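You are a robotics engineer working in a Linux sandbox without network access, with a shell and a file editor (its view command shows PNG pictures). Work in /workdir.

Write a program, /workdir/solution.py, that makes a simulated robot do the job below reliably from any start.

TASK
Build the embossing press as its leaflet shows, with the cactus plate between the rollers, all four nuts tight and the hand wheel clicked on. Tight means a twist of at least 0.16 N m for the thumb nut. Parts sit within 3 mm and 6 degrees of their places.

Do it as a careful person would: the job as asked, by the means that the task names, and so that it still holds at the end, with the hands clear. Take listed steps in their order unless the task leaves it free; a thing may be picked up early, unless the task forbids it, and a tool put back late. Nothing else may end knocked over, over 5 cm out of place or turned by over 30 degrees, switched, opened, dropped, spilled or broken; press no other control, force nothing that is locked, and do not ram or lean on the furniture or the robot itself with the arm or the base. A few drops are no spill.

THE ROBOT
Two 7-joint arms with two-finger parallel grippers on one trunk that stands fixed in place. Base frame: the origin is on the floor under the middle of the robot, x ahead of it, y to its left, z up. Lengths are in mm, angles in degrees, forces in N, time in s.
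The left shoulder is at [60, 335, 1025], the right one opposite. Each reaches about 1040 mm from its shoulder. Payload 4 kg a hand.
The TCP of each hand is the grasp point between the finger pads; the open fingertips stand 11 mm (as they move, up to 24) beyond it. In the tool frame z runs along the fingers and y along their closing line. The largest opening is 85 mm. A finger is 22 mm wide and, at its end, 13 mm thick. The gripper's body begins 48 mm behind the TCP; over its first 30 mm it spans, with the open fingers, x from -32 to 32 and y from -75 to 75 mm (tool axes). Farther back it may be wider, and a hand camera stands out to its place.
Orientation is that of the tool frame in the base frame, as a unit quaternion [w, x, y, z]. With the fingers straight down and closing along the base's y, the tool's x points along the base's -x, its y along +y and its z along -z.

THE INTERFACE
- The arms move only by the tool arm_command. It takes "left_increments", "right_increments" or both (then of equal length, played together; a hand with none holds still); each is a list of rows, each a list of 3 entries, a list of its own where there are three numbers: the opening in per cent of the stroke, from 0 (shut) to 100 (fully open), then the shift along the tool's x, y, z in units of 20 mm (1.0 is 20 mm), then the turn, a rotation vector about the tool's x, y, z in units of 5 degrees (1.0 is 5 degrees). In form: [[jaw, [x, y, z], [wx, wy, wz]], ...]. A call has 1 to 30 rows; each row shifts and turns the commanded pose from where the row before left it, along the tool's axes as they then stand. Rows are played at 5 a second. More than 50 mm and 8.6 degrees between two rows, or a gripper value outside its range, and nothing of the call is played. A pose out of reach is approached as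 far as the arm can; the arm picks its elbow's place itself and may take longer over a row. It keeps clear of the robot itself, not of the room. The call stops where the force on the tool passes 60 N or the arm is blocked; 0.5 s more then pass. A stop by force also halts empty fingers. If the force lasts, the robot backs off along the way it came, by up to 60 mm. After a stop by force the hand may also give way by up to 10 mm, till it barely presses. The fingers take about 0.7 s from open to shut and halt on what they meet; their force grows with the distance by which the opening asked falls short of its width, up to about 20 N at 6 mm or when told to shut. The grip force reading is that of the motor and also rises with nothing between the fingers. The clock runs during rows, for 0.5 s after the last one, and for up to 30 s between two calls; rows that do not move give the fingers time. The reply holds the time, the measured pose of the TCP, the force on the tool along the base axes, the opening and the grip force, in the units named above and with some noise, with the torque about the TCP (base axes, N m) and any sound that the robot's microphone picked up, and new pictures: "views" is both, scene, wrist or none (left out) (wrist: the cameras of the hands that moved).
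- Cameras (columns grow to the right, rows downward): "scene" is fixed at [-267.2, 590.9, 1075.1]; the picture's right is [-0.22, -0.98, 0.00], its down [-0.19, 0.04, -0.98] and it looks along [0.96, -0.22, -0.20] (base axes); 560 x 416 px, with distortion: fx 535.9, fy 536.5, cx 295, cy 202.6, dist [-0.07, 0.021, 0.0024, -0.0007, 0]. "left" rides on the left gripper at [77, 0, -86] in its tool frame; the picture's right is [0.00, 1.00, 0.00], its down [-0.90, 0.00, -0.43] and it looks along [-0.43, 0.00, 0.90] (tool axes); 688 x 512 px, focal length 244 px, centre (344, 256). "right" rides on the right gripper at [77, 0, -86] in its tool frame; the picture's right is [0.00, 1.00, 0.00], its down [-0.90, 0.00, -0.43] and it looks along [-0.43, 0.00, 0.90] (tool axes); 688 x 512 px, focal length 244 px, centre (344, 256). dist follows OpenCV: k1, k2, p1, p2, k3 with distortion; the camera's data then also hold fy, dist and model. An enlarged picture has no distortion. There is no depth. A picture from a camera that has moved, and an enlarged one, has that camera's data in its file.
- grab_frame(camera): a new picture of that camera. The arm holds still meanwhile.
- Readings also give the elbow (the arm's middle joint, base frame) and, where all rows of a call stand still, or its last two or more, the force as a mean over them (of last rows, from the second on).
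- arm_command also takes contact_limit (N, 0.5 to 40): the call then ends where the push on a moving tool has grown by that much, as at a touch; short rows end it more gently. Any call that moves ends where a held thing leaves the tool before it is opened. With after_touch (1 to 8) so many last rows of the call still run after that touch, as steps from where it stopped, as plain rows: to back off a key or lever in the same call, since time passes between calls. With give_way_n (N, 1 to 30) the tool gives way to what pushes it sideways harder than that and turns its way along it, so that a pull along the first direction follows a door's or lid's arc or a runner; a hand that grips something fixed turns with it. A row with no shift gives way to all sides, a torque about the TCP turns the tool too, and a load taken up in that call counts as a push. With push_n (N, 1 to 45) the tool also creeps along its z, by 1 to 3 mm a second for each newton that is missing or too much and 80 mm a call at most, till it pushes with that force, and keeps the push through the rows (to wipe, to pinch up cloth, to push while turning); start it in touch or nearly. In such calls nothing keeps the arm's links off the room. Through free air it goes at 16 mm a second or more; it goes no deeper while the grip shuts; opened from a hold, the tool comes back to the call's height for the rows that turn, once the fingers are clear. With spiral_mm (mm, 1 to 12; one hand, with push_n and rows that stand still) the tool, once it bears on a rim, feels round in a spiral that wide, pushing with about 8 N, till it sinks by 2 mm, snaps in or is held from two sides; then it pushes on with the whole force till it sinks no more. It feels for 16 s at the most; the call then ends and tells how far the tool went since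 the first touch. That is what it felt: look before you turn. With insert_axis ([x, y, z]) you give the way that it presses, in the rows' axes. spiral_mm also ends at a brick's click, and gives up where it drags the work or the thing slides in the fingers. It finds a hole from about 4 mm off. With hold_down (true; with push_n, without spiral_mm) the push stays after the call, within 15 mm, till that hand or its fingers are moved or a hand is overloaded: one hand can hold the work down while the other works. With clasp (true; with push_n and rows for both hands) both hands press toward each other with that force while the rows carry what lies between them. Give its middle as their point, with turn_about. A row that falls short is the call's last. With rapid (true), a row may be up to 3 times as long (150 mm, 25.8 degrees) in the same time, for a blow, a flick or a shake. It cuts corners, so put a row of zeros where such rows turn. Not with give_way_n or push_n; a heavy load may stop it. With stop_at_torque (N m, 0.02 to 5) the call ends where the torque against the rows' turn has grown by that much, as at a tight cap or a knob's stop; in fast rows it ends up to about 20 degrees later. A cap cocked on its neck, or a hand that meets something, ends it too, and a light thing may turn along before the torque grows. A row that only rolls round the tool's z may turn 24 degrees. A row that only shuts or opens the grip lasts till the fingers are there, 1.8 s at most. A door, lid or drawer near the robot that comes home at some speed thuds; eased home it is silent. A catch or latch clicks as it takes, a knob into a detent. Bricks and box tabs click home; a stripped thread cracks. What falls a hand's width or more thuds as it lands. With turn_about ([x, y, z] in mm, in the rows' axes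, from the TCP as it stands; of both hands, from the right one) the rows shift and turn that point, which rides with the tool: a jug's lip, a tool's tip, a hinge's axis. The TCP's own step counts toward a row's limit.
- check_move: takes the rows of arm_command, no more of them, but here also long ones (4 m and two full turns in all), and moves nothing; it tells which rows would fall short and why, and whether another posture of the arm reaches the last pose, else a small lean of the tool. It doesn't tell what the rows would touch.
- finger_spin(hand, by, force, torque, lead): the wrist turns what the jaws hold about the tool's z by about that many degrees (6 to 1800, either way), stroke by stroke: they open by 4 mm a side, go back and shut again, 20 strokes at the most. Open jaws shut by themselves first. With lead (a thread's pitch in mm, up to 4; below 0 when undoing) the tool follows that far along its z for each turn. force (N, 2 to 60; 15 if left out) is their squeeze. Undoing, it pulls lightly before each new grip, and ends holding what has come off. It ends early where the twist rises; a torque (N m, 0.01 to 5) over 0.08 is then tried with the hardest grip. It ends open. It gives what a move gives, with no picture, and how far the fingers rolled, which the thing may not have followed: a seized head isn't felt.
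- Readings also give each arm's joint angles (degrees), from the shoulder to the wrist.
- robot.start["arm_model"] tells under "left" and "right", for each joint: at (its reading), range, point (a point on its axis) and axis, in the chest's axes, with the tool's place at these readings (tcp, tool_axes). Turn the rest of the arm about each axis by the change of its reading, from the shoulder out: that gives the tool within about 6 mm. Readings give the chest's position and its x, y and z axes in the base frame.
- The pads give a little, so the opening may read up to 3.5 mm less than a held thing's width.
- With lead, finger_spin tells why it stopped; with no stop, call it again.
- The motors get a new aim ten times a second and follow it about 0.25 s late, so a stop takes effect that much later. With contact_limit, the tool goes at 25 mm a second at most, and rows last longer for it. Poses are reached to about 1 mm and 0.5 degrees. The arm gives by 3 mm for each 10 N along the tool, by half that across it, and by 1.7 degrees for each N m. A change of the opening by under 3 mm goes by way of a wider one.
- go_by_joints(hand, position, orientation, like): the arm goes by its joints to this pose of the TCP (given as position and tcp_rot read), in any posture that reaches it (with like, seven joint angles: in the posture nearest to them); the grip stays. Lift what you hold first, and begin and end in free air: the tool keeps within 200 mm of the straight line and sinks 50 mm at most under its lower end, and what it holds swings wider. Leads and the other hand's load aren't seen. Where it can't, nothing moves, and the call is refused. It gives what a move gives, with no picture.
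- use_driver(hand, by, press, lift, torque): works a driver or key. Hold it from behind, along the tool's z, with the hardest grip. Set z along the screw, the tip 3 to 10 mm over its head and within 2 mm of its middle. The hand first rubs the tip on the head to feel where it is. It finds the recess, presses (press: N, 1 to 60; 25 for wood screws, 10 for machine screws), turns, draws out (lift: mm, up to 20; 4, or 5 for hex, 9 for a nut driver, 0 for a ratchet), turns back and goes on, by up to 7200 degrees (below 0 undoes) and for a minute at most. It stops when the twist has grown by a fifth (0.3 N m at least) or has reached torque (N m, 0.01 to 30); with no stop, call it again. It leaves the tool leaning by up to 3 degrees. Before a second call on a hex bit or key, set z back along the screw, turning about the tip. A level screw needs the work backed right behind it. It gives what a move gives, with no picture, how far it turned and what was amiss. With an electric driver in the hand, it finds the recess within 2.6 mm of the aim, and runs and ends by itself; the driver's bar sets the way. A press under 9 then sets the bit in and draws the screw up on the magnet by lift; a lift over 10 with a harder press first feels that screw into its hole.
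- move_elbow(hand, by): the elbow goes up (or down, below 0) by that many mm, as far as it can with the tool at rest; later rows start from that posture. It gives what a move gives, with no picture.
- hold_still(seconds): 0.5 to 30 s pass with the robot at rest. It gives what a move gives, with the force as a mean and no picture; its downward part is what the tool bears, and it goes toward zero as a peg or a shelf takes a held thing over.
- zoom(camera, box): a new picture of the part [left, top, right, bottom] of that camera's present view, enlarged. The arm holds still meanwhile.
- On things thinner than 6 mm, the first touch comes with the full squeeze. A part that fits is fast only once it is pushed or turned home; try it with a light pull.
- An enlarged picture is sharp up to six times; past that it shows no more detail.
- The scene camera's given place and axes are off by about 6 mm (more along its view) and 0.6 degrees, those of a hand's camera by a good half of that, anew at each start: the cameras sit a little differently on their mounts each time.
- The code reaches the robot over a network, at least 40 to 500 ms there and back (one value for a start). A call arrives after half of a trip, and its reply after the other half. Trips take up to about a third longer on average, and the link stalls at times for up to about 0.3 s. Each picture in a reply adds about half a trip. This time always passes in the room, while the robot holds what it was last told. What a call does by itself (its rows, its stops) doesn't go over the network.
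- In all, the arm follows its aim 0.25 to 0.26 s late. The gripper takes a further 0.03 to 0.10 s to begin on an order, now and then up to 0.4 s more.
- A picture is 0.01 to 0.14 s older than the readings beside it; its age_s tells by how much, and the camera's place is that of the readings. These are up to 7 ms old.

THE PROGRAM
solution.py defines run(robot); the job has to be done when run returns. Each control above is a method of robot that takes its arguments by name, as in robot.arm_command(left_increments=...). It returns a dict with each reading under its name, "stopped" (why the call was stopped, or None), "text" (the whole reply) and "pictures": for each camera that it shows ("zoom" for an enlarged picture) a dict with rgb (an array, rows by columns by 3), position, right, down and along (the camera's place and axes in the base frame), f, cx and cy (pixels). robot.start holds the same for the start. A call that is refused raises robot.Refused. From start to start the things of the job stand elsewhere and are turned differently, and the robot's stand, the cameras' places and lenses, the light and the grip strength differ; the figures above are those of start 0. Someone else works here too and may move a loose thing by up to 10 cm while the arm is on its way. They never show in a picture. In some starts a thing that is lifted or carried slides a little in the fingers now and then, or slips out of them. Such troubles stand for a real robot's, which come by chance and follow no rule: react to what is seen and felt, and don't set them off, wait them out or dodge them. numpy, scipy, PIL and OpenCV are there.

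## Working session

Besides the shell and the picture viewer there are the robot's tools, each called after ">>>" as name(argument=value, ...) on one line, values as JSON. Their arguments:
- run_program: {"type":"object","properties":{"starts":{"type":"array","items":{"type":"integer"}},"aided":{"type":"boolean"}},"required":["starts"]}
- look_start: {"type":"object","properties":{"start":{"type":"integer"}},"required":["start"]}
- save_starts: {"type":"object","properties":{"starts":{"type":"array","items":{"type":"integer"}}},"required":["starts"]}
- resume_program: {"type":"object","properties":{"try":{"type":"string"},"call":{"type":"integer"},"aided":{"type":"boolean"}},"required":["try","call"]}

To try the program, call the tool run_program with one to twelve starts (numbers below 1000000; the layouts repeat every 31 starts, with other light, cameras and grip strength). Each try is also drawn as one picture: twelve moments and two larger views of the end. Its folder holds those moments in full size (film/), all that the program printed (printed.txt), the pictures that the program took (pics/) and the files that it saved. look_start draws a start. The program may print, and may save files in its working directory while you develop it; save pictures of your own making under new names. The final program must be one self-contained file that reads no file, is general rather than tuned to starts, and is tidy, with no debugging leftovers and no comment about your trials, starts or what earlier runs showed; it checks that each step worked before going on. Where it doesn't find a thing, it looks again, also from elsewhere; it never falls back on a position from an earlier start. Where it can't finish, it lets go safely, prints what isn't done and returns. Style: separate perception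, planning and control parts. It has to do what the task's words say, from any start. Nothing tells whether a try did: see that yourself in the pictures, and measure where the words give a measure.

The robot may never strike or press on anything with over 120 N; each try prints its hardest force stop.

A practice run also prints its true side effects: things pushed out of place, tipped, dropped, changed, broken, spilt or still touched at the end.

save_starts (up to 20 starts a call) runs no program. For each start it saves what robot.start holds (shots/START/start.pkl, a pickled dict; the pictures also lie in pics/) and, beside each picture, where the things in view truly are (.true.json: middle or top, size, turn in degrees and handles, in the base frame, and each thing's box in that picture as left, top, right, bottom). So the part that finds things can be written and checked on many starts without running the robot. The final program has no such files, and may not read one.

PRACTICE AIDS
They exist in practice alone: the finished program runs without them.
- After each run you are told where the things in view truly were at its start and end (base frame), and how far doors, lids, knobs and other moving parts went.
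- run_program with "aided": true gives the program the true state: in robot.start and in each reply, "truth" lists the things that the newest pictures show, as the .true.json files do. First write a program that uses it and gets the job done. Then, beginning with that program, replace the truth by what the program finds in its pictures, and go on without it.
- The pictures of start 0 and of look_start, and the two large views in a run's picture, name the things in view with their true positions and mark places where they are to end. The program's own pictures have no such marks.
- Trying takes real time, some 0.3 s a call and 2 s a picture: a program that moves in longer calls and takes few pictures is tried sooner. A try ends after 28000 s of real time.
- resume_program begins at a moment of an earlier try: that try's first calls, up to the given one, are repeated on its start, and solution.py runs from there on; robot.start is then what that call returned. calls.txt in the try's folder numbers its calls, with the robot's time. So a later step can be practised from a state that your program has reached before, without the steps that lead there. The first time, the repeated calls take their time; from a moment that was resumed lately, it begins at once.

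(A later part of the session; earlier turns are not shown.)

```bash
cd /workdir && grep -H "PRINT\|^real" runs/030_*/log.txt | cut -c1-200; tail -40 runs/030_start190/log.txt | cut -c1-260
```

```text
runs/030_start182/log.txt:PRINT steel roller: the steel roller didn't come up
runs/030_start182/log.txt:PRINT left feed table: the feed table doesn't sit in the hand as it should
runs/030_start182/log.txt:PRINT left feed table: the left arm was stopped on its way
runs/030_start182/log.txt:PRINT black roller: the left arm was stopped on its way
runs/030_start182/log.txt:PRINT thumb nut 3: the left arm was stopped on its way
runs/030_start182/log.txt:PRINT The press is built.
runs/030_start182/log.txt:real 1770.7420077323914 cpu 204.984991467
runs/030_start183/log.txt:PRINT front cap bar: the fingers didn't close on the cap bar
runs/030_start183/log.txt:PRINT The press is built.
runs/030_start183/log.txt:real 2048.2120082378387 cpu 276.178109437
runs/030_start185/log.txt:PRINT The press is built.
runs/030_start185/log.txt:real 2127.6146199703217 cpu 354.637343337
runs/030_start186/log.txt:PRINT lower back block: the bearing block is no longer where it was
runs/030_start186/log.txt:PRINT right feed table: the left arm was stopped on its way
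runs/030_start186/log.txt:PRINT left feed table: the left arm was stopped on its way
runs/030_start186/log.txt:PRINT The press is built.
runs/030_start186/log.txt:real 1890.6790742874146 cpu 227.997230919
runs/030_start187/log.txt:PRINT right feed table: the cap bar is no longer where it was
runs/030_start187/log.txt:PRINT thumb nut 1: the thumb nut has left the hand
runs/030_start187/log.txt:PRINT The press is built.
runs/030_start187/log.txt:real 2118.8496475219727 cpu 209.980410172
runs/030_start188/log.txt:PRINT lower front block: the bearing block is no longer where it was
runs/030_start188/log.txt:PRINT upper back block: the fingers met something on their way to the bearing block
runs/030_start188/log.txt:PRINT left feed table: the right arm was stopped on its way
runs/030_start188/log.txt:PRINT cactus plate: the cactus plate didn't come up
runs/030_start188/log.txt:PRINT thumb nut 2: the right arm was stopped on its way
runs/030_start188/log.txt:PRINT The press is built.
runs/030_start188/log.txt:real 2239.938844203949 cpu 310.70438018
runs/030_start189/log.txt:PRINT left feed table: the feed table is no longer where it was
runs/030_start189/log.txt:PRINT left feed table: the fingers didn't close on the feed table
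runs/030_start189/log.txt:PRINT The press is built.
runs/030_start189/log.txt:real 1662.1553242206573 cpu 163.186463773
runs/030_start190/log.txt:PRINT lower back block: the left arm was stopped on its way
runs/030_start190/log.txt:PRINT lower back block: the left arm was stopped on its way
runs/030_start190/log.txt:PRINT front cap bar: the cap bar didn't come up
runs/030_start190/log.txt:PRINT cactus plate: the cactus plate doesn't go in
runs/030_start190/log.txt:PRINT cactus plate: there is no place to lay the cactus plate
runs/030_start190/log.txt:PRINT cactus plate: there is no place to lay the cactus plate
runs/030_start190/log.txt:PRINT cactus plate: there is no place to lay the cactus plate
runs/030_start190/log.txt:PRINT cactus plate: there is no place to lay the cactus plate
runs/030_start190/log.txt:PRINT cactus plate: there is no place to lay the cactus plate
runs/030_start190/log.txt:PRINT cactus plate: there is no place to lay the cactus plate
runs/030_start190/log.txt:PRINT cactus plate: there is no place to lay the cactus plate
runs/030_start190/log.txt:PRINT cactus plate: there is no place to lay the cactus plate
runs/030_start190/log.txt:PRINT cactus plate: there is no place to lay the cactus plate
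runs/030_start190/log.txt:PRINT cactus plate: there is no place to lay the cactus plate
runs/030_start190/log.txt:PRINT cactus plate: there is no place to lay the cactus plate
runs/030_start190/log.txt:PRINT cactus plate: there is no place to lay the cactus plate
runs/030_start190/log.txt:PRINT cactus plate: there is no place to lay the cactus plate
runs/030_start190/log.txt:PRINT cactus plate: there is no place to lay the cactus plate
runs/030_start190/log.txt:PRINT cactus plate: there is no place to lay the cactus plate
runs/030_start190/log.txt:PRINT cactus plate: there is no place to lay the cactus plate
runs/030_start190/log.txt:PRINT cactus plate: there is no place to lay the cactus plate
runs/030_start190/log.txt:PRINT cactus plate: there is no place to lay the cactus plate
runs/030_start190/log.txt:PRINT there is no place to lay the cactus plate
runs/030_start190/log.txt:PRINT there is no place to lay the cactus plate
runs/030_start190/log.txt:PRINT the left arm finds no way to its rest
runs/030_start190/log.txt:PRINT Not done: cactus plate
runs/030_start190/log.txt:PRINT Not done: front cap bar
runs/030_start190/log.txt:PRINT Not done: thumb nut 1
runs/030_start190/log.txt:PRINT Not done: thumb nut 2
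runs/030_start190/log.txt:PRINT Not done: thumb nut 3
runs/030_start190/log.txt:PRINT Not done: thumb nut 4
runs/030_start190/log.txt:PRINT Not done: hand wheel
runs/030_start190/log.txt:real 1331.6032812595367 cpu 195.243801403
runs/030_start194/log.txt:PRINT upper front block: the bearing block has left the hand
runs/030_start194/log.txt:PRINT right feed table: the feed table didn't come up
runs/030_start194/log.txt:PRINT thumb nut 2: the right arm was stopped on its way
runs/030_start194/log.txt:PRINT thumb nut 2: the thumb nut can't be taken hold of
runs/030_start194/log.txt:PRINT The press is built.
runs/030_start194/log.txt:real 1989.3338770866394 cpu 279.99554934
runs/030_start203/log.txt:PRINT right feed table: the left arm was stopped on its way
runs/030_start203/log.txt:PRINT right feed table: the right arm was stopped on its way
runs/030_start203/log.txt:PRINT left feed table: the right arm was stopped on its way
runs/030_start203/log.txt:PRINT front cap bar: the fingers didn't close on the cap bar
runs/030_start203/log.txt:PRINT front cap bar: the fingers didn't close on the cap bar
runs/030_start203/log.txt:PRINT thumb nut 3: the right arm was stopped on its way
runs/030_start203/log.txt:PRINT The press is built.
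runs/030_start203/log.txt:real 2247.5171670913696 cpu 334.078363786
runs/030_start206/log.txt:PRINT front cap bar: the fingers didn't close on the cap bar
runs/030_start206/log.txt:PRINT The press is built.
runs/030_start206/log.txt:real 1889.0812449455261 cpu 222.912264613
runs/030_start215/log.txt:PRINT The press is built.
runs/030_start215/log.txt:real 2025.6275720596313 cpu 255.237523198
PRINT cactus plate: there is no place to lay the cactus plate
STEP cactus plate 491
PRINT cactus plate: there is no place to lay the cactus plate
STEP cactus plate 491
PRINT cactus plate: there is no place to lay the cactus plate
STEP cactus plate 491
PRINT cactus plate: there is no place to lay the cactus plate
STEP cactus plate 491
PRINT cactus plate: there is no place to lay the cactus plate
STEP cactus plate 491
PRINT cactus plate: there is no place to lay the cactus plate
STEP cactus plate 491
PRINT cactus plate: there is no place to lay the cactus plate
STEP cactus plate 491
PRINT cactus plate: there is no place to lay the cactus plate
STEP cactus plate 491
PRINT cactus plate: there is no place to lay the cactus plate
STEP cactus plate 491
PRINT cactus plate: there is no place to lay the cactus plate
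STEP cactus plate 491
PRINT cactus plate: there is no place to lay the cactus plate
STEP cactus plate 491
PRINT cactus plate: there is no place to lay the cactus plate
STEP cactus plate 491
PRINT cactus plate: there is no place to lay the cactus plate
STEP cactus plate 491
PRINT cactus plate: there is no place to lay the cactus plate
STEP cactus plate 491
PRINT cactus plate: there is no place to lay the cactus plate
PRINT there is no place to lay the cactus plate
PRINT there is no place to lay the cactus plate
PRINT the left arm finds no way to its rest
PRINT Not done: cactus plate
PRINT Not done: front cap bar
PRINT Not done: thumb nut 1
PRINT Not done: thumb nut 2
PRINT Not done: thumb nut 3
PRINT Not done: thumb nut 4
PRINT Not done: hand wheel
real 1331.6032812595367 cpu 195.243801403
```

View /workdir/runs/030_start190/film.png

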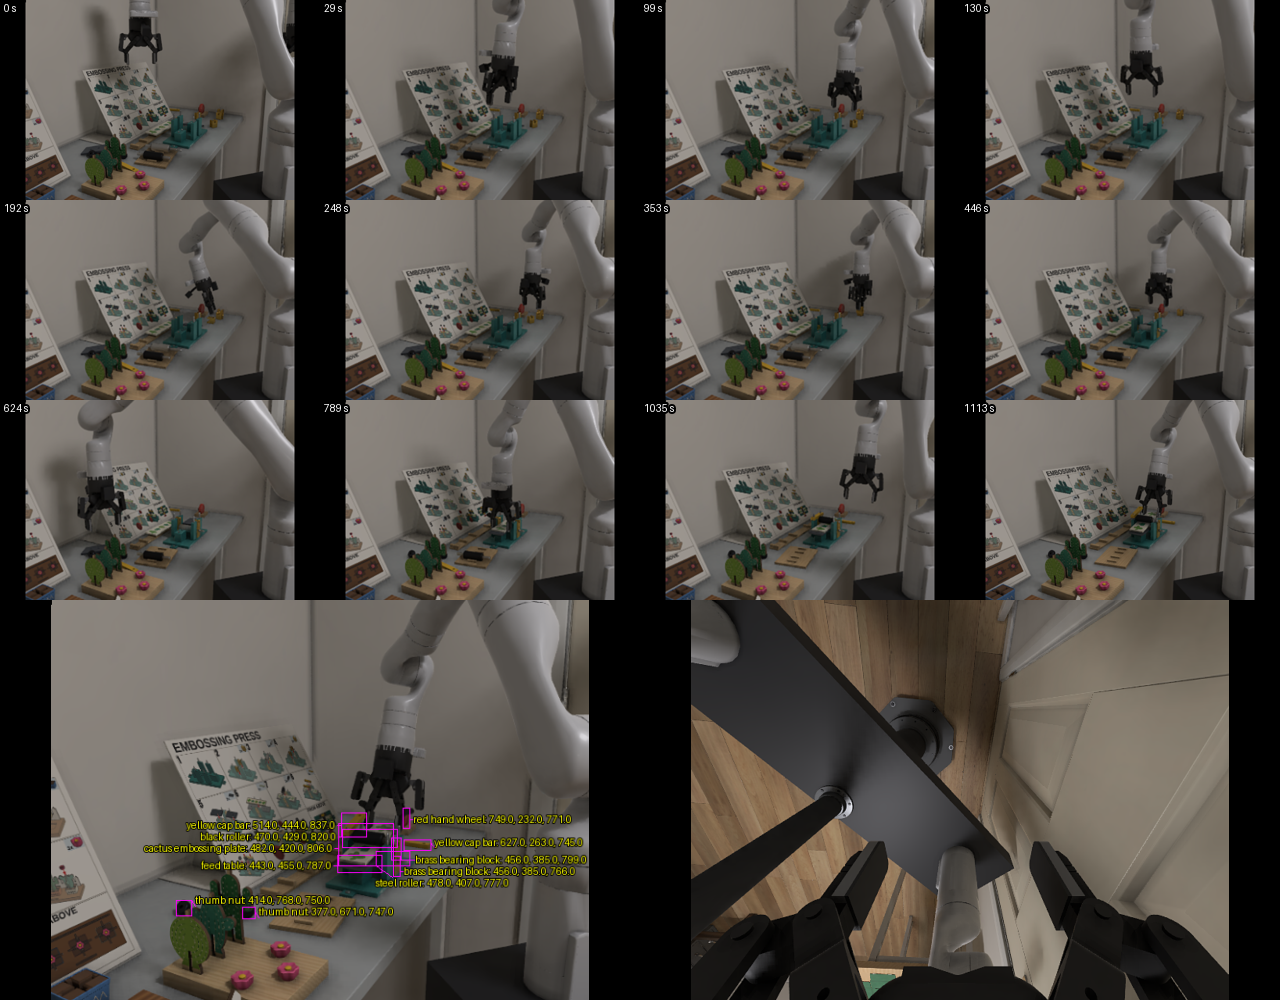

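```bash
cd /workdir && grep -n "STEP\|DOUBT\|SEAT\|PRINT\|inspected\|TRANSFER\|STAGING\|plate" runs/030_start190/log.txt | sed -n '/STEP cactus/,$p' | cut -c1-220 | head -120
```

```text
667:STEP cactus plate 320
674:   review cactus plate [10.1 111.7 19.1 -3.3 0.3 -0.4] 0.91 0.95 [0.84 0.78]
684:plate balance -0.5610302067657857 4450.1123
685:inspected [10.1 111.7 19.1 176.7 -0.3 0.4] 0.9462596709330694
686:TRANSFER left [-58.0 0.0 19.1 180.0 0.0 180.0] [68.2 108.5 37.8 -3.3 0.3 179.6] [-58.0 0.0 71.6 180.0 0.0 180.0] [ 0.  0. 30.] 68 68 46.517105986721525
720:SEAT cactus plate [1.9 -2.0 4.6 0.4 -3.0 3.7] 0.0 110
734:SEAT cactus plate [3.0 -3.5 0.3 -0.9 0.1 -0.4] 1.0574473093379262 399
735:STEP black roller 352
746:inspected [-239.0 5.8 20.9 -170.6 -45.0 0.2] 0.8538102192676128
747:TRANSFER left [0.0 -0.0 -20.6 -90.0 0.0 0.0] [-239.0 5.8 41.5 99.5 0.1 -180.0] [0.0 0.0 89.1 90.0 0.0 180.0] [ 0.  0. 30.] 42 42 6.04642407593952
778:SEAT black roller [-0.0 0.9 -0.1 -0.1 -0.0 -2.0] 1.144756139194718 82
779:STEP back cap bar 378
788:inspected [-312.5 52.8 5.1 -103.9 -0.1 0.1] 0.9518947294457993
789:TRANSFER left [-31.1 0.0 -23.9 180.0 -7.5 0.0] [-305.0 83.0 28.9 76.1 7.6 179.9] [31.1 40.0 103.9 0.0 7.5 180.0] [ 0.  0. 30.] 32 32 33.50627244019017
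820:SEAT back cap bar [0.5 0.2 0.2 0.1 0.3 1.2] 1.1977426495970789 86
821:STEP front cap bar 402
830:inspected [327.6 227.1 5.1 -77.3 0.1 -0.2] 0.9513526786160842
831:STAGING cap bar left [-37.1 0.0 -22.3 0.0 37.5 0.0] [316.7 191.7 27.3 72.6 -37.6 -179.8] [209.0 -43.1 27.3 90.0 -37.5 180.0] 68.0 93.10131386394235
862:STEP front cap bar 431
870:inspected [209.4 -6.4 5.1 90.0 0.0 179.8] 0.919090007007571
871:TRANSFER left [28.0 0.0 -24.1 0.0 0.0 0.0] [209.3 21.6 29.1 90.0 0.0 179.8] [28.0 -40.0 104.1 0.0 0.0 180.0] [ 0.  0. 30.] 32 32 24.50241081745556
881:PRINT front cap bar: the cap bar didn't come up
882:STEP front cap bar 442
906:SEAT lower back block [0.8 -0.2 0.2 0.5 0.8 0.1] 1.159845305821431 51
910:SEAT lower front block [0.0 0.0 0.0 0.0 0.0 0.0] 1.1757781069412325 23
914:SEAT steel roller [-0.6 -0.0 -0.2 -2.1 -0.0 -1.2] 0.9914194545140584 55
918:SEAT upper back block [-0.4 0.2 0.1 0.2 0.8 -0.0] 1.1578969497196254 81
922:SEAT upper front block [0.3 -0.7 0.2 0.7 -0.4 -0.3] 1.1319230957948156 234
926:SEAT right feed table [0.8 0.5 -0.3 -2.2 0.6 -2.5] 1.1011121928829213 134
930:SEAT left feed table [-0.9 -0.5 0.5 0.5 -2.2 0.6] 1.2007677515169397 136
934:SEAT cactus plate [2.3 -2.3 1.3 -1.5 0.5 -2.0] 0.7376142107695401 380
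938:SEAT black roller [-0.1 1.0 -0.3 -0.6 -0.0 -1.4] 1.1343951534016414 198
942:SEAT back cap bar [-0.6 0.2 0.3 0.2 0.3 -0.3] 1.2310445929646572 300
943:DOUBT cactus plate
947:   seed cactus plate [350. 279.] 0 0.94 0.0
948:   seed cactus plate [350. 279.] 0 0.76 0.0
949:   seed cactus plate [350. 279.] 10 0.91 0.0
950:   seed cactus plate [350. 279.] 10 0.9 0.0
951:   seed cactus plate [350. 279.] 30 0.87 0.63
952:   seed cactus plate [350. 279.] 30 0.87 0.63
953:   seed cactus plate [350. 279.] 48 0.77 0.6
954:   seed cactus plate [350. 279.] 48 0.87 0.82
955:   seed cactus plate [350. 279.] 66 0.65 0.2
956:   seed cactus plate [350. 279.] 66 0.73 0.53
957:   seed cactus plate [350. 279.] 84 0.67 0.2
958:   seed cactus plate [350. 279.] 84 0.65 0.29
959:   new cactus plate [2.9 -4.1 53.8 -1.2 -0.2 -0.4] 0.82
966:   review cactus plate [3.2 -3.8 53.4 -0.9 0.4 0.2] 0.82 0.9 [0.73 0.64]
967:plate balance 0.5589391550947641 2863.9482
968:inspected [3.2 -3.8 53.4 -0.9 0.4 0.2] 0.8988201840975163
969:STEP cactus plate 458
976:   review cactus plate [3.1 -4.3 53.0 -0.8 0.6 -0.4] 0.9 0.91 [0.8  0.77]
977:plate balance 0.5825440747733048 3673.8823
978:inspected [3.1 -4.3 53.0 -0.8 0.6 -0.4] 0.9091920374067171
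979:TRANSFER left [58.0 0.0 19.1 0.0 0.0 180.0] [61.3 -5.0 71.5 -0.8 0.6 179.6] [58.0 0.0 71.6 0.0 0.0 180.0] [ 0.  0. 30.] 68 68 56.62962682091771
1041:PRINT cactus plate: the cactus plate doesn't go in
1042:STEP cactus plate 491
1043:PRINT cactus plate: there is no place to lay the cactus plate
1044:STEP cactus plate 491
1045:PRINT cactus plate: there is no place to lay the cactus plate
1046:STEP cactus plate 491
1047:PRINT cactus plate: there is no place to lay the cactus plate
1048:STEP cactus plate 491
1049:PRINT cactus plate: there is no place to lay the cactus plate
1050:STEP cactus plate 491
1051:PRINT cactus plate: there is no place to lay the cactus plate
1052:STEP cactus plate 491
1053:PRINT cactus plate: there is no place to lay the cactus plate
1054:STEP cactus plate 491
1055:PRINT cactus plate: there is no place to lay the cactus plate
1056:STEP cactus plate 491
1057:PRINT cactus plate: there is no place to lay the cactus plate
1058:STEP cactus plate 491
1059:PRINT cactus plate: there is no place to lay the cactus plate
1060:STEP cactus plate 491
1061:PRINT cactus plate: there is no place to lay the cactus plate
1062:STEP cactus plate 491
1063:PRINT cactus plate: there is no place to lay the cactus plate
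1064:STEP cactus plate 491
1065:PRINT cactus plate: there is no place to lay the cactus plate
1066:STEP cactus plate 491
1067:PRINT cactus plate: there is no place to lay the cactus plate
1068:STEP cactus plate 491
1069:PRINT cactus plate: there is no place to lay the cactus plate
1070:STEP cactus plate 491
1071:PRINT cactus plate: there is no place to lay the cactus plate
1072:STEP cactus plate 491
1073:PRINT cactus plate: there is no place to lay the cactus plate
1074:STEP cactus plate 491
1075:PRINT cactus plate: there is no place to lay the cactus plate
1076:STEP cactus plate 491
1077:PRINT cactus plate: there is no place to lay the cactus plate
1078:PRINT there is no place to lay the cactus plate
1079:PRINT there is no place to lay the cactus plate
1080:PRINT the left arm finds no way to its rest
1081:PRINT Not done: cactus plate
1082:PRINT Not done: front cap bar
1083:PRINT Not done: thumb nut 1
1084:PRINT Not done: thumb nut 2
1085:PRINT Not done: thumb nut 3
1086:PRINT Not done: thumb nut 4
1087:PRINT Not done: hand wheel
```

```bash
cd /workdir && sed -n '686,735p' runs/030_start190/log.txt | cut -c1-260; grep -H "MEASURED" runs/030_*/log.txt runs/029_*/log.txt | cut -c1-140
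```

```text
TRANSFER left [-58.0 0.0 19.1 180.0 0.0 180.0] [68.2 108.5 37.8 -3.3 0.3 179.6] [-58.0 0.0 71.6 180.0 0.0 180.0] [ 0.  0. 30.] 68 68 46.517105986721525
route [68.4 -40.0 104.8 -3.3 0.3 179.6] [68.4 108.7 79.8 -3.3 0.3 179.6]
#325 go_by_joints {'hand': 'left'} t=739.8 r1.6 c126 [503.5, 336.5, 844.4] F[-1.1, -0.1, -0.2] T[-0.02, -0.02, 0.01] gap 85.2 j7 49.5 j6 45.3 
#326 go_by_joints {'hand': 'left'} t=742.1 r0.8 c126 [610.1, 442.1, 819.2] F[0.5, -0.5, -1.1] T[0.0, -0.02, 0.03] gap 85.2 j7 59.9 j6 55.4 
#327 zoom {} t=None r1.0 c126  
hover [10.2 111.6 19.5 176.5 -0.4 0.4] 0.9531055975697957 120 (0.44687538304292146, 0.21382490687404432)
#328 arm_command {'left_increments': 3} t=744.3 r0.7 c126 [610.0, 442.0, 811.8] F[0.2, 0.0, 0.5] T[0.03, 0.01, -0.03] gap 68.2 j7 60.2 j6 54.0 
#329 arm_command {'left_increments': 9, 'contact_limit': 6} t=747.0 r1.1 c126 [609.1, 440.6, 774.8] F[1.0, 1.0, 0.1] T[-0.02, -0.01, 0.0] gap 68.2 j7 60.1 j6 49.7 
#330 arm_command {'left_increments': 2} t=748.8 r0.8 c126 [609.2, 440.5, 774.9] F[0.1, -0.2, 0.7] T[0.01, 0.01, 0.02] gap 52.0 j7 60.0 j6 49.6 
#331 arm_command {'left_increments': 2} t=750.2 r0.8 c126 [609.2, 440.5, 774.9] F[-0.5, -0.4, 0.0] T[0.0, -0.01, 0.01] gap 52.0 j7 60.0 j6 49.6 
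#332 arm_command {'left_increments': 5} t=752.0 r1.2 c126 [610.0, 441.5, 804.4] F[0.2, -0.2, -1.2] T[-0.04, -0.01, -0.02] gap 52.0 j7 60.1 j6 53.4 
#333 zoom {} t=None r1.0 c127  
in hand [0.5 0.1 1.3 0.1 0.1 -0.1] 0.8007249254755038 59
route [68.2 108.2 128.9 -3.5 0.4 179.6] [-58.6 -0.1 128.6 179.9 0.1 179.9] [-58.6 -0.1 100.1 179.9 0.1 179.9]
#334 go_by_joints {'hand': 'left'} t=755.1 r1.3 c127 [609.6, 442.0, 869.8] F[-0.2, -0.3, -0.9] T[-0.01, -0.03, -0.02] gap 52.0 j7 60.0 j6 61.5 
#335 go_by_joints {'hand': 'left'} t=765.0 r5.5 c127 [443.5, 455.1, 868.3] F[-0.2, 0.1, 0.1] T[0.04, 0.01, 0.03] gap 52.0 j7 -114.9 j6 44.5 
#336 go_by_joints {'hand': 'left'} t=766.3 r0.8 c127 [442.1, 455.9, 839.3] F[-0.2, -0.3, 0.4] T[0.05, 0.03, 0.0] gap 52.0 j7 -115.5 j6 39.5 
#337 zoom {} t=None r1.1 c127  
in hand [0.8 0.8 -0.3 0.3 0.3 0.1] 0.8272615951557867 59
press [1.2 0.0 -0.1 0.1 0.0 0.0] 0.8351494979477279 18
#338 arm_command {'left_increments': 1, 'contact_limit': 6} t=768.2 r0.8 c128 [441.3, 455.7, 840.4] F[-0.4, 0.1, -0.6] T[0.07, 0.02, -0.01] gap 52.0 j7 -115.0 j6 38.8 
#339 arm_command {'left_increments': 11, 'contact_limit': 6} t=771.3 r2.6 c128 [441.6, 455.1, 811.2] F[0.1, 0.7, 0.9] T[0.01, 0.05, 0.05] gap 52.0 j7 -113.8 j6 33.6 stopped in row 11 (left hand): the force on the tool changed by as much as was asked; the comma
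inserted 3.7203799819848484 [0.2 -0.5 -3.1 -0.2 -0.6 -0.0] [-0.43  0.56  0.9 ]
#340 arm_command {'left_increments': 3, 'push_n': 10, 'insert_axis': [0.017843999544385123, 0.0012242961075940733, 0.9998400335950252], 'spiral_mm': 4} t=788.9 r19.9 c128 [442.7, 450.9, 809.2] F[3.4, 0.3, 6.4] T[0.14, -0.09, 0.0] gap 52.0 j7 -112.6 j6 32.8 the
spiralled 1.2518098053785849 [-3.5 -2.7 -1.0 0.8 -0.2 -0.8] [2.19 2.62 6.4 ]
#341 zoom {} t=None r1.2 c128  
   slid [-0.5 -0.6 1.0 -0.2 -1.7 0.1] 0.8078191687571662 57 firm 0.768009914258683 58
in hand [-0.7 -0.4 -0.3 -0.0 -0.4 0.1] 0.768009914258683 58
to go 0.9007497976309793
#342 arm_command {'left_increments': 2} t=791.8 r1.4 c128 [442.4, 450.8, 809.3] F[0.8, -0.2, -0.1] T[0.0, 0.01, -0.03] gap 68.2 j7 -112.6 j6 32.8 
#343 arm_command {'left_increments': 6} t=793.9 r0.8 c128 [440.0, 451.9, 848.3] F[-0.2, 0.2, 0.2] T[0.02, 0.03, -0.02] gap 68.2 j7 -112.5 j6 40.1 
#344 arm_command {'left_increments': 2} t=795.3 r0.6 c128 [440.0, 451.8, 848.4] F[-0.7, 0.0, -0.7] T[0.02, 0.02, 0.01] gap 85.1 j7 -112.5 j6 40.2 
#345 zoom {} t=None r1.0 c128  
press [2.6 1.7 2.8 0.1 -0.0 0.3] 0.748212871928336 102
SEAT cactus plate [1.9 -2.0 4.6 0.4 -3.0 3.7] 0.0 110
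route [-56.4 -3.7 136.2 178.8 0.6 179.3] [57.3 -37.2 190.0 147.0 -5.6 -180.0]
#346 go_by_joints {'hand': 'left'} t=797.4 r0.6 c128 [441.6, 451.6, 876.5] F[0.3, -0.2, -0.7] T[0.01, 0.02, 0.02] gap 85.1 j7 -114.7 j6 44.3 
#347 go_by_joints {'hand': 'left'} t=799.5 r0.7 c128 [497.8, 346.2, 929.6] F[-0.4, -0.2, 0.0] T[-0.02, 0.01, 0.02] gap 85.1 j7 -106.2 j6 59.0 
#348 zoom {} t=None r1.3 c128  
route [65.3 115.5 146.8 177.3 -7.1 -172.8]
#349 go_by_joints {'hand': 'left'} t=803.1 r1.1 c128 [613.4, 449.1, 886.0] F[-0.7, -0.9, -0.4] T[0.0, -0.01, 0.05] gap 85.1 j7 -121.7 j6 80.6 
#350 zoom {} t=None r1.1 c128  
route [52.6 -135.3 128.6 101.1 -32.0 -169.0]
#351 go_by_joints {'hand': 'left'} t=807.3 r1.4 c128 [425.8, 280.2, 869.0] F[-1.1, 0.1, 0.6] T[-0.01, -0.05, -0.02] gap 85.1 j7 -121.6 j6 53.5 
#352 zoom {} t=None r1.1 c128  
press [0.2 -0.0 0.1 0.2 -0.2 0.1] 0.7286516255351656 96
press [0.5 0.4 0.1 0.2 -0.3 0.2] 0.7604864964106622 183
press [1.2 -0.3 0.2 0.0 -0.3 -0.1] 0.7750798195265971 195
SEAT cactus plate [3.0 -3.5 0.3 -0.9 0.1 -0.4] 1.0574473093379262 399
STEP black roller 352
runs/030_start182/log.txt:MEASURED cactus plate [0.2 0.8 52.6 -0.3 -0.1 0.2] 0.9365832922193748 354
runs/030_start183/log.txt:MEASURED cactus plate [-1.3 -1.4 52.7 0.2 -0.1 0.0] 0.9374596268451098 372
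runs/030_start183/log.txt:MEASURED cactus plate [-0.4 -1.3 52.7 -0.4 0.0 0.1] 0.9297186750776794 352
runs/030_start185/log.txt:MEASURED cactus plate [0.0 -0.4 52.4 -0.2 -0.2 0.2] 0.9277227893133788 346
runs/030_start186/log.txt:MEASURED cactus plate [-0.7 2.2 52.6 0.2 -0.1 0.2] 0.8743775168783922 359
runs/030_start186/log.txt:MEASURED cactus plate [-0.0 1.8 52.7 0.1 0.1 0.4] 0.9511675822088445 340
runs/030_start186/log.txt:MEASURED cactus plate [-0.5 -0.4 52.5 -0.1 -0.1 0.3] 0.9065575044146748 342
runs/030_start187/log.txt:MEASURED cactus plate [0.3 -1.5 52.6 0.4 0.1 -0.1] 0.9215697778803547 354
runs/030_start188/log.txt:MEASURED cactus plate [0.2 0.2 52.8 -0.2 -0.1 0.3] 0.9274568261363977 349
runs/030_start189/log.txt:MEASURED cactus plate [1.1 -1.3 52.6 0.1 0.1 -0.1] 0.9288660665118619 373
runs/030_start194/log.txt:MEASURED cactus plate [-0.0 1.1 52.4 -0.2 -0.3 -0.0] 0.8832354598634614 317
runs/030_start203/log.txt:MEASURED cactus plate [1.6 0.4 52.8 0.2 -0.1 0.3] 0.944645050360566 339
runs/030_start206/log.txt:MEASURED cactus plate [0.5 -1.0 52.6 -0.2 -0.0 0.1] 0.9279803447806676 368
runs/030_start215/log.txt:MEASURED cactus plate [1.0 0.3 52.3 0.1 0.1 0.1] 0.932309265905435 343
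runs/029_start160/log.txt:MEASURED cactus plate [-0.6 0.1 52.5 0.1 -0.1 -0.3] 0.8875834594135267 358
runs/029_start168/log.txt:MEASURED cactus plate [-1.3 -0.8 52.5 -0.2 -0.1 0.4] 0.9417416071200783 339
runs/029_start169/log.txt:MEASURED cactus plate [0.0 0.7 52.7 -0.1 -0.2 0.1] 0.9282389563480004 353
runs/029_start170/log.txt:MEASURED cactus plate [0.7 0.4 52.5 0.3 0.0 -0.3] 0.9142042334282716 359
runs/029_start173/log.txt:MEASURED cactus plate [0.6 -1.5 52.8 -0.0 0.0 -0.1] 0.9094805135971974 365
runs/029_start174/log.txt:MEASURED cactus plate [-0.1 -0.5 52.6 -0.2 -0.1 -0.5] 0.9247753696112269 349
runs/029_start177/log.txt:MEASURED cactus plate [1.2 -3.2 52.7 0.1 -0.1 0.3] 0.9263375864573403 352
runs/029_start177/log.txt:MEASURED cactus plate [-0.8 -0.7 52.7 0.7 -0.1 -0.2] 0.9439486820205213 321
runs/029_start178/log.txt:MEASURED cactus plate [0.1 -0.8 52.8 0.1 0.1 -0.1] 0.9182085413301135 361
runs/029_start179/log.txt:MEASURED cactus plate [0.2 -0.3 52.6 -0.2 -0.0 -0.5] 0.9284568898048248 350
runs/029_start180/log.txt:MEASURED cactus plate [4.0 0.6 52.7 -1.5 -0.2 -0.5] 0.9048428329951191 345
runs/029_start180/log.txt:MEASURED cactus plate [0.7 0.0 52.5 -0.2 -0.0 0.4] 0.9600973869484817 328
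runs/029_start181/log.txt:MEASURED cactus plate [-0.4 -0.1 52.7 0.2 0.0 0.1] 0.9178601753470621 364
```

```bash
cd /workdir && for f in runs/030_*/log.txt; do echo == $f; grep -B1 "PRINT.*\(stopped on its way\|didn't come up\|met something\)" $f | grep "^#" | sed 's/F\[.*gap/gap/' | cut -c1-330; done
```

```text
== runs/030_start182/log.txt
#91 arm_command {'left_increments': 5} t=227.2 r1.2 c69 [359.0, 469.6, 811.4] gap 0.0 j7 8.5 j6 27.7 stopped in row 5 (left hand): the held thing left the tool; the commanded pose is now the measured one
#211 go_by_joints {'hand': 'left'} t=451.8 r0.8 c103 [735.8, 151.8, 790.8] gap 0.0 j7 -91.0 j6 75.7 stopped (left hand): the held thing left the tool; the commanded pose is now the measured one
#276 go_by_joints {'hand': 'left'} t=565.4 r2.1 c116 [460.3, 566.8, 819.0] gap 0.1 j7 -10.7 j6 52.7 stopped (left hand): the held thing left the tool; the commanded pose is now the measured one
#455 go_by_joints {'hand': 'left'} t=1241.4 r1.5 c162 [315.5, 543.6, 885.6] gap 0.0 j7 -64.6 j6 42.3 heard: thud | stopped (left hand): the held thing left the tool; the commanded pose is now the measured one
== runs/030_start183/log.txt
== runs/030_start185/log.txt
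== runs/030_start186/log.txt
#203 go_by_joints {'hand': 'left'} t=478.8 r1.7 c136 [565.5, 496.2, 810.6] gap 33.3 j7 54.5 j6 60.5 stopped (left hand): the held thing left the tool; the commanded pose is now the measured one
#268 go_by_joints {'hand': 'left'} t=602.2 r1.0 c151 [507.2, 389.9, 820.0] gap 0.0 j7 52.8 j6 40.7 stopped (left hand): the held thing left the tool; the commanded pose is now the measured one
== runs/030_start187/log.txt
== runs/030_start188/log.txt
#134 arm_command {'right_increments': 9, 'contact_limit': 6} t=341.6 r0.9 c104 [599.9, -364.1, 796.1] gap 34.4 j7 -57.1 j6 48.3 stopped in row 7 (right hand): the force on the tool changed by as much as was asked; the commanded pose now lies on the row's line, as far along as the tool got
#307 go_by_joints {'hand': 'right'} t=723.9 r0.5 c176 [682.6, -266.9, 877.1] gap 0.0 j7 95.9 j6 70.5 stopped (right hand): the held thing left the tool; the commanded pose is now the measured one
#351 arm_command {'right_increments': 6} t=807.0 r1.7 c189 [749.0, -156.6, 808.1] gap 0.3 j7 74.8 j6 81.9 stopped in row 6 (right hand): the held thing left the tool; the commanded pose is now the measured one
#560 go_by_joints {'hand': 'right'} t=1405.7 r1.5 c253 [699.4, -231.3, 811.3] gap 0.0 j7 1.2 j6 66.9 stopped (right hand): the held thing left the tool; the commanded pose is now the measured one
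== runs/030_start189/log.txt
== runs/030_start190/log.txt
#36 go_by_joints {'hand': 'left'} t=120.1 r1.7 c47 [625.6, 400.2, 828.8] gap 0.1 j7 53.2 j6 55.8 stopped (left hand): the held thing left the tool; the commanded pose is now the measured one
#101 go_by_joints {'hand': 'left'} t=263.0 r1.6 c69 [625.8, 399.3, 828.0] gap 0.1 j7 52.4 j6 56.5 stopped (left hand): the held thing left the tool; the commanded pose is now the measured one
#442 arm_command {'left_increments': 5} t=993.0 r1.3 c149 [647.6, 282.2, 799.4] gap 0.0 j7 -49.2 j6 55.8 stopped in row 5 (left hand): the held thing left the tool; the commanded pose is now the measured one
== runs/030_start194/log.txt
#189 arm_command {'right_increments': 5} t=439.6 r1.4 c87 [255.3, -574.6, 792.2] gap 0.0 j7 47.1 j6 27.1 stopped in row 5 (right hand): the held thing left the tool; the commanded pose is now the measured one
#419 go_by_joints {'hand': 'right'} t=1064.5 r1.1 c212 [457.7, -568.2, 815.5] gap 0.0 j7 0.9 j6 41.5 stopped (right hand): the held thing left the tool; the commanded pose is now the measured one
== runs/030_start203/log.txt
#164 go_by_joints {'hand': 'left'} t=358.3 r1.8 c102 [882.7, 212.4, 916.0] gap 0.0 j7 43.4 j6 67.5 heard: thud | stopped (left hand): the held thing left the tool; the commanded pose is now the measured one
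#216 go_by_joints {'hand': 'right'} t=484.8 r1.6 c139 [609.7, -287.1, 799.3] gap 0.0 j7 61.0 j6 50.5 stopped (right hand): the held thing left the tool; the commanded pose is now the measured one
#260 go_by_joints {'hand': 'right'} t=555.7 r2.8 c151 [546.6, -184.6, 883.7] gap 0.3 j7 14.0 j6 42.7 heard: thud | stopped (right hand): the held thing left the tool; the commanded pose is now the measured one
#604 go_by_joints {'hand': 'right'} t=1606.4 r1.7 c274 [550.0, -211.8, 814.2] gap 0.2 j7 15.6 j6 46.5 stopped (right hand): the held thing left the tool; the commanded pose is now the measured one
== runs/030_start206/log.txt
== runs/030_start215/log.txt
```

```bash
cd /workdir && sed -n '979,1041p' runs/030_start190/log.txt | cut -c1-200 | grep -v "^#.*zoom"; grep -h -A3 "TRANSFER.*\[-\?58.0 0.0 19\|TRANSFER.*\[-\?66.0" runs/030_*/log.txt | head -0; for f in runs/030_*/log.txt runs/029_*/log.txt; do awk -v F=$f '/^STEP/{s=$0} s~/cactus plate/ && /^inserted|^spiralled|^to go|^SEAT cactus/{printf "%s | ", substr($0,1,50)} END{print F}' $f; done
```

```text
TRANSFER left [58.0 0.0 19.1 0.0 0.0 180.0] [61.3 -5.0 71.5 -0.8 0.6 179.6] [58.0 0.0 71.6 0.0 0.0 180.0] [ 0.  0. 30.] 68 68 56.62962682091771
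route [61.7 -4.7 113.5 -0.8 0.6 179.6]
#463 go_by_joints {'hand': 'left'} t=1047.0 r2.1 c160 [524.9, 366.2, 853.7] F[-0.5, 0.4, 0.5] T[0.01, 0.02, 0.03] gap 85.1 j7 51.1 j6 48.8 
hover [3.5 -3.8 53.4 -1.1 0.4 -0.3] 0.8954272958526315 93 (0.8138037913352536, 0.3538235401058415)
#465 arm_command {'left_increments': 3} t=1049.2 r0.8 c160 [525.8, 367.5, 844.6] F[0.6, -0.2, -1.2] T[-0.02, 0.01, 0.0] gap 68.2 j7 51.6 j6 47.4 
#466 arm_command {'left_increments': 9, 'contact_limit': 6} t=1052.0 r1.1 c160 [523.8, 367.6, 810.5] F[-0.2, 0.0, -0.1] T[0.01, -0.02, 0.0] gap 68.2 j7 51.5 j6 42.2 
#467 arm_command {'left_increments': 2} t=1053.7 r1.0 c160 [523.9, 367.8, 810.7] F[0.6, -0.3, 0.9] T[0.04, -0.03, -0.01] gap 51.9 j7 51.5 j6 42.1 
#468 arm_command {'left_increments': 2} t=1055.0 r1.0 c160 [523.9, 367.8, 810.7] F[0.4, 0.5, 0.4] T[0.02, -0.05, 0.02] gap 51.9 j7 51.5 j6 42.1 
#469 arm_command {'left_increments': 5} t=1056.9 r1.7 c160 [525.2, 365.4, 838.6] F[-0.4, -1.0, -7.3] T[-0.45, -0.25, 0.01] gap 51.9 j7 51.8 j6 46.1 
   slid [5.8 -0.7 -9.6 0.6 -9.8 -1.3] 0.8456404707891221 68 firm 0.5971974690057528 59
in hand [5.8 -0.7 -9.6 0.6 -9.8 -1.3] 0.8456404707891221 68
route [56.1 -0.2 101.9 -0.3 9.8 -178.8]
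#471 go_by_joints {'hand': 'left'} t=1059.7 r1.6 c160 [524.5, 372.1, 842.5] F[1.1, -3.4, -6.8] T[-0.36, -0.06, 0.08] gap 51.9 j7 40.5 j6 55.1 
   slid [1.2 -0.1 4.3 -0.1 -5.2 -1.5] 0.6220570347349983 62 firm 0.37491553226122465 72
in hand [1.2 -0.1 4.3 -0.1 -5.2 -1.5] 0.6220570347349983 62
press [-1.0 0.6 0.3 -0.2 -0.0 -0.0] 0.8418209652939002 32
#473 arm_command {'left_increments': 2, 'contact_limit': 6} t=1062.1 r2.0 c161 [524.0, 375.7, 834.9] F[0.3, 0.1, -1.6] T[-0.05, -0.08, -0.02] gap 51.9 j7 36.1 j6 58.0 
   slid [-1.0 -0.8 9.2 0.9 11.7 -1.1] 0.7449597102771183 57 firm 0.6798108490252525 63
in hand [0.5 0.2 0.9 -0.2 0.0 -0.0] 0.6798108490252525 63
press [0.6 -1.4 -0.6 0.2 0.0 -0.0] 0.7196408524001989 27
#475 arm_command {'left_increments': 1, 'contact_limit': 6} t=1064.3 r1.1 c161 [524.2, 375.6, 834.6] F[1.8, 1.1, 0.6] T[-0.18, -0.11, -0.03] gap 51.9 j7 36.2 j6 57.9 
#476 arm_command {'left_increments': 11, 'contact_limit': 6} t=1065.8 r1.5 c161 [524.4, 375.3, 831.1] F[0.9, -0.8, -2.1] T[-0.17, -0.11, -0.04] gap 51.9 j7 35.9 j6 58.1 stopped in row 3 (left hand): t
inserted 32.1736415335794 [-8.3 -3.0 -30.2 0.2 -0.8 0.7] [ 1.2   0.07 -2.1 ]
#477 arm_command {'left_increments': 3, 'push_n': 10, 'insert_axis': [0.2731136321477089, 0.05749284854033001, 0.9602622122638196], 'spiral_mm': 4} t=1074.9 r56.3 c161 [529.6, 373.4, 814.7] F[0.0, -0.
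spiralled 23.69497900788197 [0.8 -4.6 -15.5 -1.0 -9.0 1.8] [ 0.64 -0.64 -1.2 ]
   slid [-0.3 -0.5 14.8 0.6 16.4 -0.9] 0.837380265153991 53 firm 0.740261127798937 56
in hand [-0.1 -0.6 -0.1 -0.3 -0.0 -0.2] 0.740261127798937 56
to go 23.585352503246142
#479 arm_command {'left_increments': 3} t=1077.4 r1.5 c161 [526.0, 373.8, 831.9] F[4.8, -0.2, -0.7] T[0.05, -0.1, 0.06] gap 51.9 j7 35.5 j6 57.1 
   slid [-1.4 0.2 9.9 1.1 13.1 -0.6] 0.7789028924076813 57 firm 0.709963554399927 63
in hand [-0.4 -0.2 -0.5 -0.4 0.1 0.1] 0.709963554399927 63
press [-2.5 -1.1 0.3 -0.2 -0.0 -0.0] 0.7725888950871109 28
#481 arm_command {'left_increments': 1, 'contact_limit': 6} t=1079.8 r1.2 c162 [525.2, 373.4, 833.1] F[6.9, -3.4, -3.9] T[-0.01, -0.19, 0.18] gap 51.9 j7 35.5 j6 56.8 
#482 arm_command {'left_increments': 11, 'contact_limit': 6} t=1081.1 r0.9 c162 [525.5, 373.5, 833.6] F[1.3, -0.5, -1.7] T[-0.12, -0.09, 0.02] gap 51.9 j7 35.3 j6 57.4 stopped in row 2 (left hand): th
inserted 33.03150129702597 [-7.2 -1.3 -32.4 0.1 0.2 0.6] [ 1.27  0.57 -1.7 ]
#483 arm_command {'left_increments': 3, 'push_n': 10, 'insert_axis': [0.25529915531458985, 0.0581845823660231, 0.965109784258013], 'spiral_mm': 4} t=1086.5 r3.6 c162 [527.8, 370.9, 813.4] F[1.3, -0.8,
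spiralled 20.84835483640127 [1.3 -0.1 -13.8 -0.0 -8.0 1.5] [ 1.48  0.36 -1.1 ]
   slid [-3.4 -0.3 1.5 1.0 3.9 -0.0] 0.810497724554034 55 firm 0.7482233568629403 55
in hand [0.0 -0.1 0.1 -0.1 0.1 0.1] 0.7482233568629403 55
to go 20.910155703679195
#485 arm_command {'left_increments': 3} t=1090.0 r1.8 c163 [525.4, 376.8, 832.7] F[2.2, 0.7, -1.7] T[-0.13, -0.1, -0.03] gap 51.9 j7 35.8 j6 57.6 
   slid [0.1 -0.6 12.4 2.0 13.8 -0.9] 0.7344732048622304 54 firm 0.6606214131367748 63
in hand [-0.0 0.0 -0.0 -0.0 0.0 0.1] 0.6606214131367748 63
press [-0.3 -1.2 0.2 -0.1 0.0 -0.0] 0.8237882019633416 26
#487 arm_command {'left_increments': 1, 'contact_limit': 6} t=1092.0 r1.0 c163 [525.4, 376.8, 832.7] F[1.9, 1.1, -1.4] T[-0.13, -0.13, -0.03] gap 51.9 j7 35.7 j6 57.7 
#488 arm_command {'left_increments': 11, 'contact_limit': 6} t=1093.6 r1.0 c163 [525.6, 376.5, 832.5] F[1.2, 2.5, -1.0] T[-0.07, -0.1, -0.05] gap 51.9 j7 35.7 j6 58.0 stopped in row 3 (left hand): the
inserted 32.10415672078534 [-8.8 -3.0 -30.7 -0.0 -0.0 0.3] [-0.92  2.61 -1.  ]
#489 arm_command {'left_increments': 3, 'push_n': 10, 'insert_axis': [0.2576247933960305, 0.04915825482329252, 0.9649937470317519], 'spiral_mm': 4} t=1109.8 r12.7 c163 [523.6, 368.8, 824.8] F[1.0, 0.4
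spiralled 26.980750910723657 [-3.1 4.3 -24.6 -0.8 -2.7 0.3] [ 0.42  0.99 -0.  ]
   slid [-1.2 0.5 -13.2 1.4 -3.7 -0.5] 0.7573995606690491 56 firm 0.703749237434704 63
in hand [0.0 0.2 0.1 0.0 0.1 0.1] 0.703749237434704 63
to go 27.0433071117359
#491 arm_command {'left_increments': 2} t=1112.5 r1.4 c164 [526.3, 376.7, 832.9] F[3.8, 0.0, -1.1] T[-0.17, -0.07, 0.03] gap 51.9 j7 35.6 j6 57.4 
PRINT cactus plate: the cactus plate doesn't go in
inserted 1.2216600614429325 [0.5 -0.4 -1.2 0.1 0.0 | to go 0.8582273570320709 | SEAT cactus plate [0.6 0.5 -0.4 -0.3 -0.4 -0.8] 1. | runs/030_start182/log.txt
inserted 2.0340670047580716 [0.3 -0.7 -1.6 -0.0 -0 | to go 1.6696930387393678 | SEAT cactus plate [-1.3 -1.2 0.9 0.0 0.2 0.0] 1.21 | runs/030_start183/log.txt
inserted 0.9519184898270296 [-0.7 0.7 -0.6 0.2 0.3 | to go 0.4568684392119451 | SEAT cactus plate [0.9 0.1 -0.7 -0.3 -0.1 0.3] 1.2 | runs/030_start185/log.txt
inserted 2.609253307530423 [0.2 -0.2 -2.6 -0.1 -0. | spiralled 0.15775612609049006 [-0.0 -2.2 -0.3 0.2  | to go 0.006961297652864573 | SEAT cactus plate [0.0 2.7 0.3 0.3 -0.2 -0.8] 1.02 | runs/030_start186/log.txt
inserted 0.9517069438180528 [-0.0 1.0 -1.1 -0.1 0. | to go 0.9634926169452811 | SEAT cactus plate [0.3 -1.6 0.1 0.2 0.4 -0.4] 1.03 | runs/030_start187/log.txt
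inserted 1.4029579692099716 [-0.5 0.4 -1.1 0.2 -0. | to go 1.0600035791535731 | SEAT cactus plate [-0.7 0.6 0.9 0.0 0.5 0.2] 1.013 | runs/030_start188/log.txt
inserted 1.3982090952130548 [1.0 0.0 -1.1 -0.1 -0. | to go 1.0596337891519454 | SEAT cactus plate [1.4 -0.3 -0.3 0.0 -0.3 0.1] 1.0 | runs/030_start189/log.txt
inserted 3.7203799819848484 [0.2 -0.5 -3.1 -0.2 -0 | spiralled 1.2518098053785849 [-3.5 -2.7 -1.0 0.8 - | to go 0.9007497976309793 | SEAT cactus plate [1.9 -2.0 4.6 0.4 -3.0 3.7] 0.0  | SEAT cactus plate [3.0 -3.5 0.3 -0.9 0.1 -0.4] 1.0 | inserted 32.1736415335794 [-8.3 -3.0 -30.2 0.2 -0. | spiralled 23.69497900788197 [0.8 -4.6 -15.5 -1.0 - | to go 23.585352503246142 | inserted 33.03150129702597 [-7.2 -1.3 -32.4 0.1 0. | spiralled 20.84835483640127 [1.3 -0.1 -13.8 -0.0 - | to go 20.910155703679195 | inserted 32.10415672078534 [-8.8 -3.0 -30.7 -0.0 - | spiralled 26.980750910723657 [-3.1 4.3 -24.6 -0.8  | to go 27.0433071117359 | runs/030_start190/log.txt
inserted 1.5846502036085752 [0.9 1.1 -1.2 0.3 0.3  | to go 1.2152770909981285 | SEAT cactus plate [0.2 1.5 -1.0 -0.3 -0.2 0.1] 1.2 | runs/030_start194/log.txt
inserted 1.288575633214279 [-0.6 1.8 -1.4 -0.2 -0. | to go 0.7797901398590454 | SEAT cactus plate [1.8 0.8 0.2 0.2 -0.2 0.1] 1.229 | runs/030_start203/log.txt
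inserted 1.0690307823477667 [-0.5 -1.4 -0.9 0.0 0. | to go 0.5681255348720669 | SEAT cactus plate [0.9 0.2 -0.5 -0.1 -0.4 -0.1] 1. | runs/030_start206/log.txt
inserted 0.0919804215497706 [-0.0 1.0 0.7 0.1 -0.7 | to go -0.3799954783478299 | SEAT cactus plate [0.5 0.3 -0.7 0.2 0.5 -0.4] 1.04 | runs/030_start215/log.txt
inserted 1.1193856355797962 [1.1 1.1 -1.1 -0.3 -0. | to go 0.7184136479984247 | SEAT cactus plate [0.1 0.4 -0.9 0.2 -0.0 -0.6] 1.2 | runs/029_start160/log.txt
inserted 0.6421375608563693 [0.2 -0.5 -0.1 0.2 -0. | to go 0.3642510293598491 | SEAT cactus plate [-1.1 -0.4 -0.3 -0.2 0.1 0.0] 1. | runs/029_start168/log.txt
inserted 1.7110158802644975 [0.4 -0.8 -1.5 -0.5 0. | to go 1.1754574701209464 | SEAT cactus plate [-1.2 0.4 -0.0 0.1 0.3 0.0] 1.20 | runs/029_start169/log.txt
inserted 2.2607139215472145 [-0.7 -0.4 -2.3 -0.2 0 | to go 1.976386098886806 | SEAT cactus plate [1.0 0.6 -0.7 0.2 -0.3 -0.6] 1.0 | runs/029_start170/log.txt
inserted 1.7573697069235052 [0.1 -0.0 -1.7 -0.1 -0 | to go 1.5750229045574713 | SEAT cactus plate [0.5 -1.4 0.3 -0.2 0.4 -0.4] 1.0 | runs/029_start173/log.txt
inserted 0.9655236311281357 [0.7 -1.2 -0.7 -0.1 -0 | to go 0.6550031932800096 | SEAT cactus plate [-0.2 -0.6 -0.2 -0.2 0.1 -0.6] 1 | runs/029_start174/log.txt
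inserted 1.4791093792060508 [0.1 0.6 -1.5 -0.4 -0. | to go 1.0440454395684498 | SEAT cactus plate [1.7 0.0 -0.2 0.2 -0.5 -0.3] 1.2 | runs/029_start175/log.txt
inserted 1.9255672202097855 [-0.1 -0.2 -1.9 -0.1 - | to go 1.5540537800198209 | SEAT cactus plate [1.6 -1.6 0.7 0.1 0.1 0.1] 1.021 | runs/029_start177/log.txt
inserted 0.46215006254179514 [-0.8 -0.8 -0.5 -0.2  | to go -0.03937308967773134 | SEAT cactus plate [-0.8 -0.3 -0.0 -0.0 0.2 -0.3] 1 | runs/029_start178/log.txt
inserted 0.3619086762113568 [-0.4 -0.3 -0.3 0.1 -0 | to go -0.07489403043476273 | SEAT cactus plate [0.7 -0.4 -0.5 -0.3 0.1 -0.6] 1. | runs/029_start179/log.txt
inserted 2.7789959108463194 [0.8 0.5 -2.8 -0.4 -0. | spiralled 2.2985226874484326 [5.0 -2.8 -2.3 1.8 0. | to go 1.8161120555104588 | SEAT cactus plate [3.1 0.8 -0.4 -1.9 0.3 -0.2] 1.2 | runs/029_start180/log.txt
inserted 0.43081697305532884 [0.7 -0.2 -0.4 -0.1 0 | to go -0.1351950645496771 | SEAT cactus plate [0.2 0.3 -0.4 0.1 -0.2 0.0] 1.21 | runs/029_start181/log.txt
```

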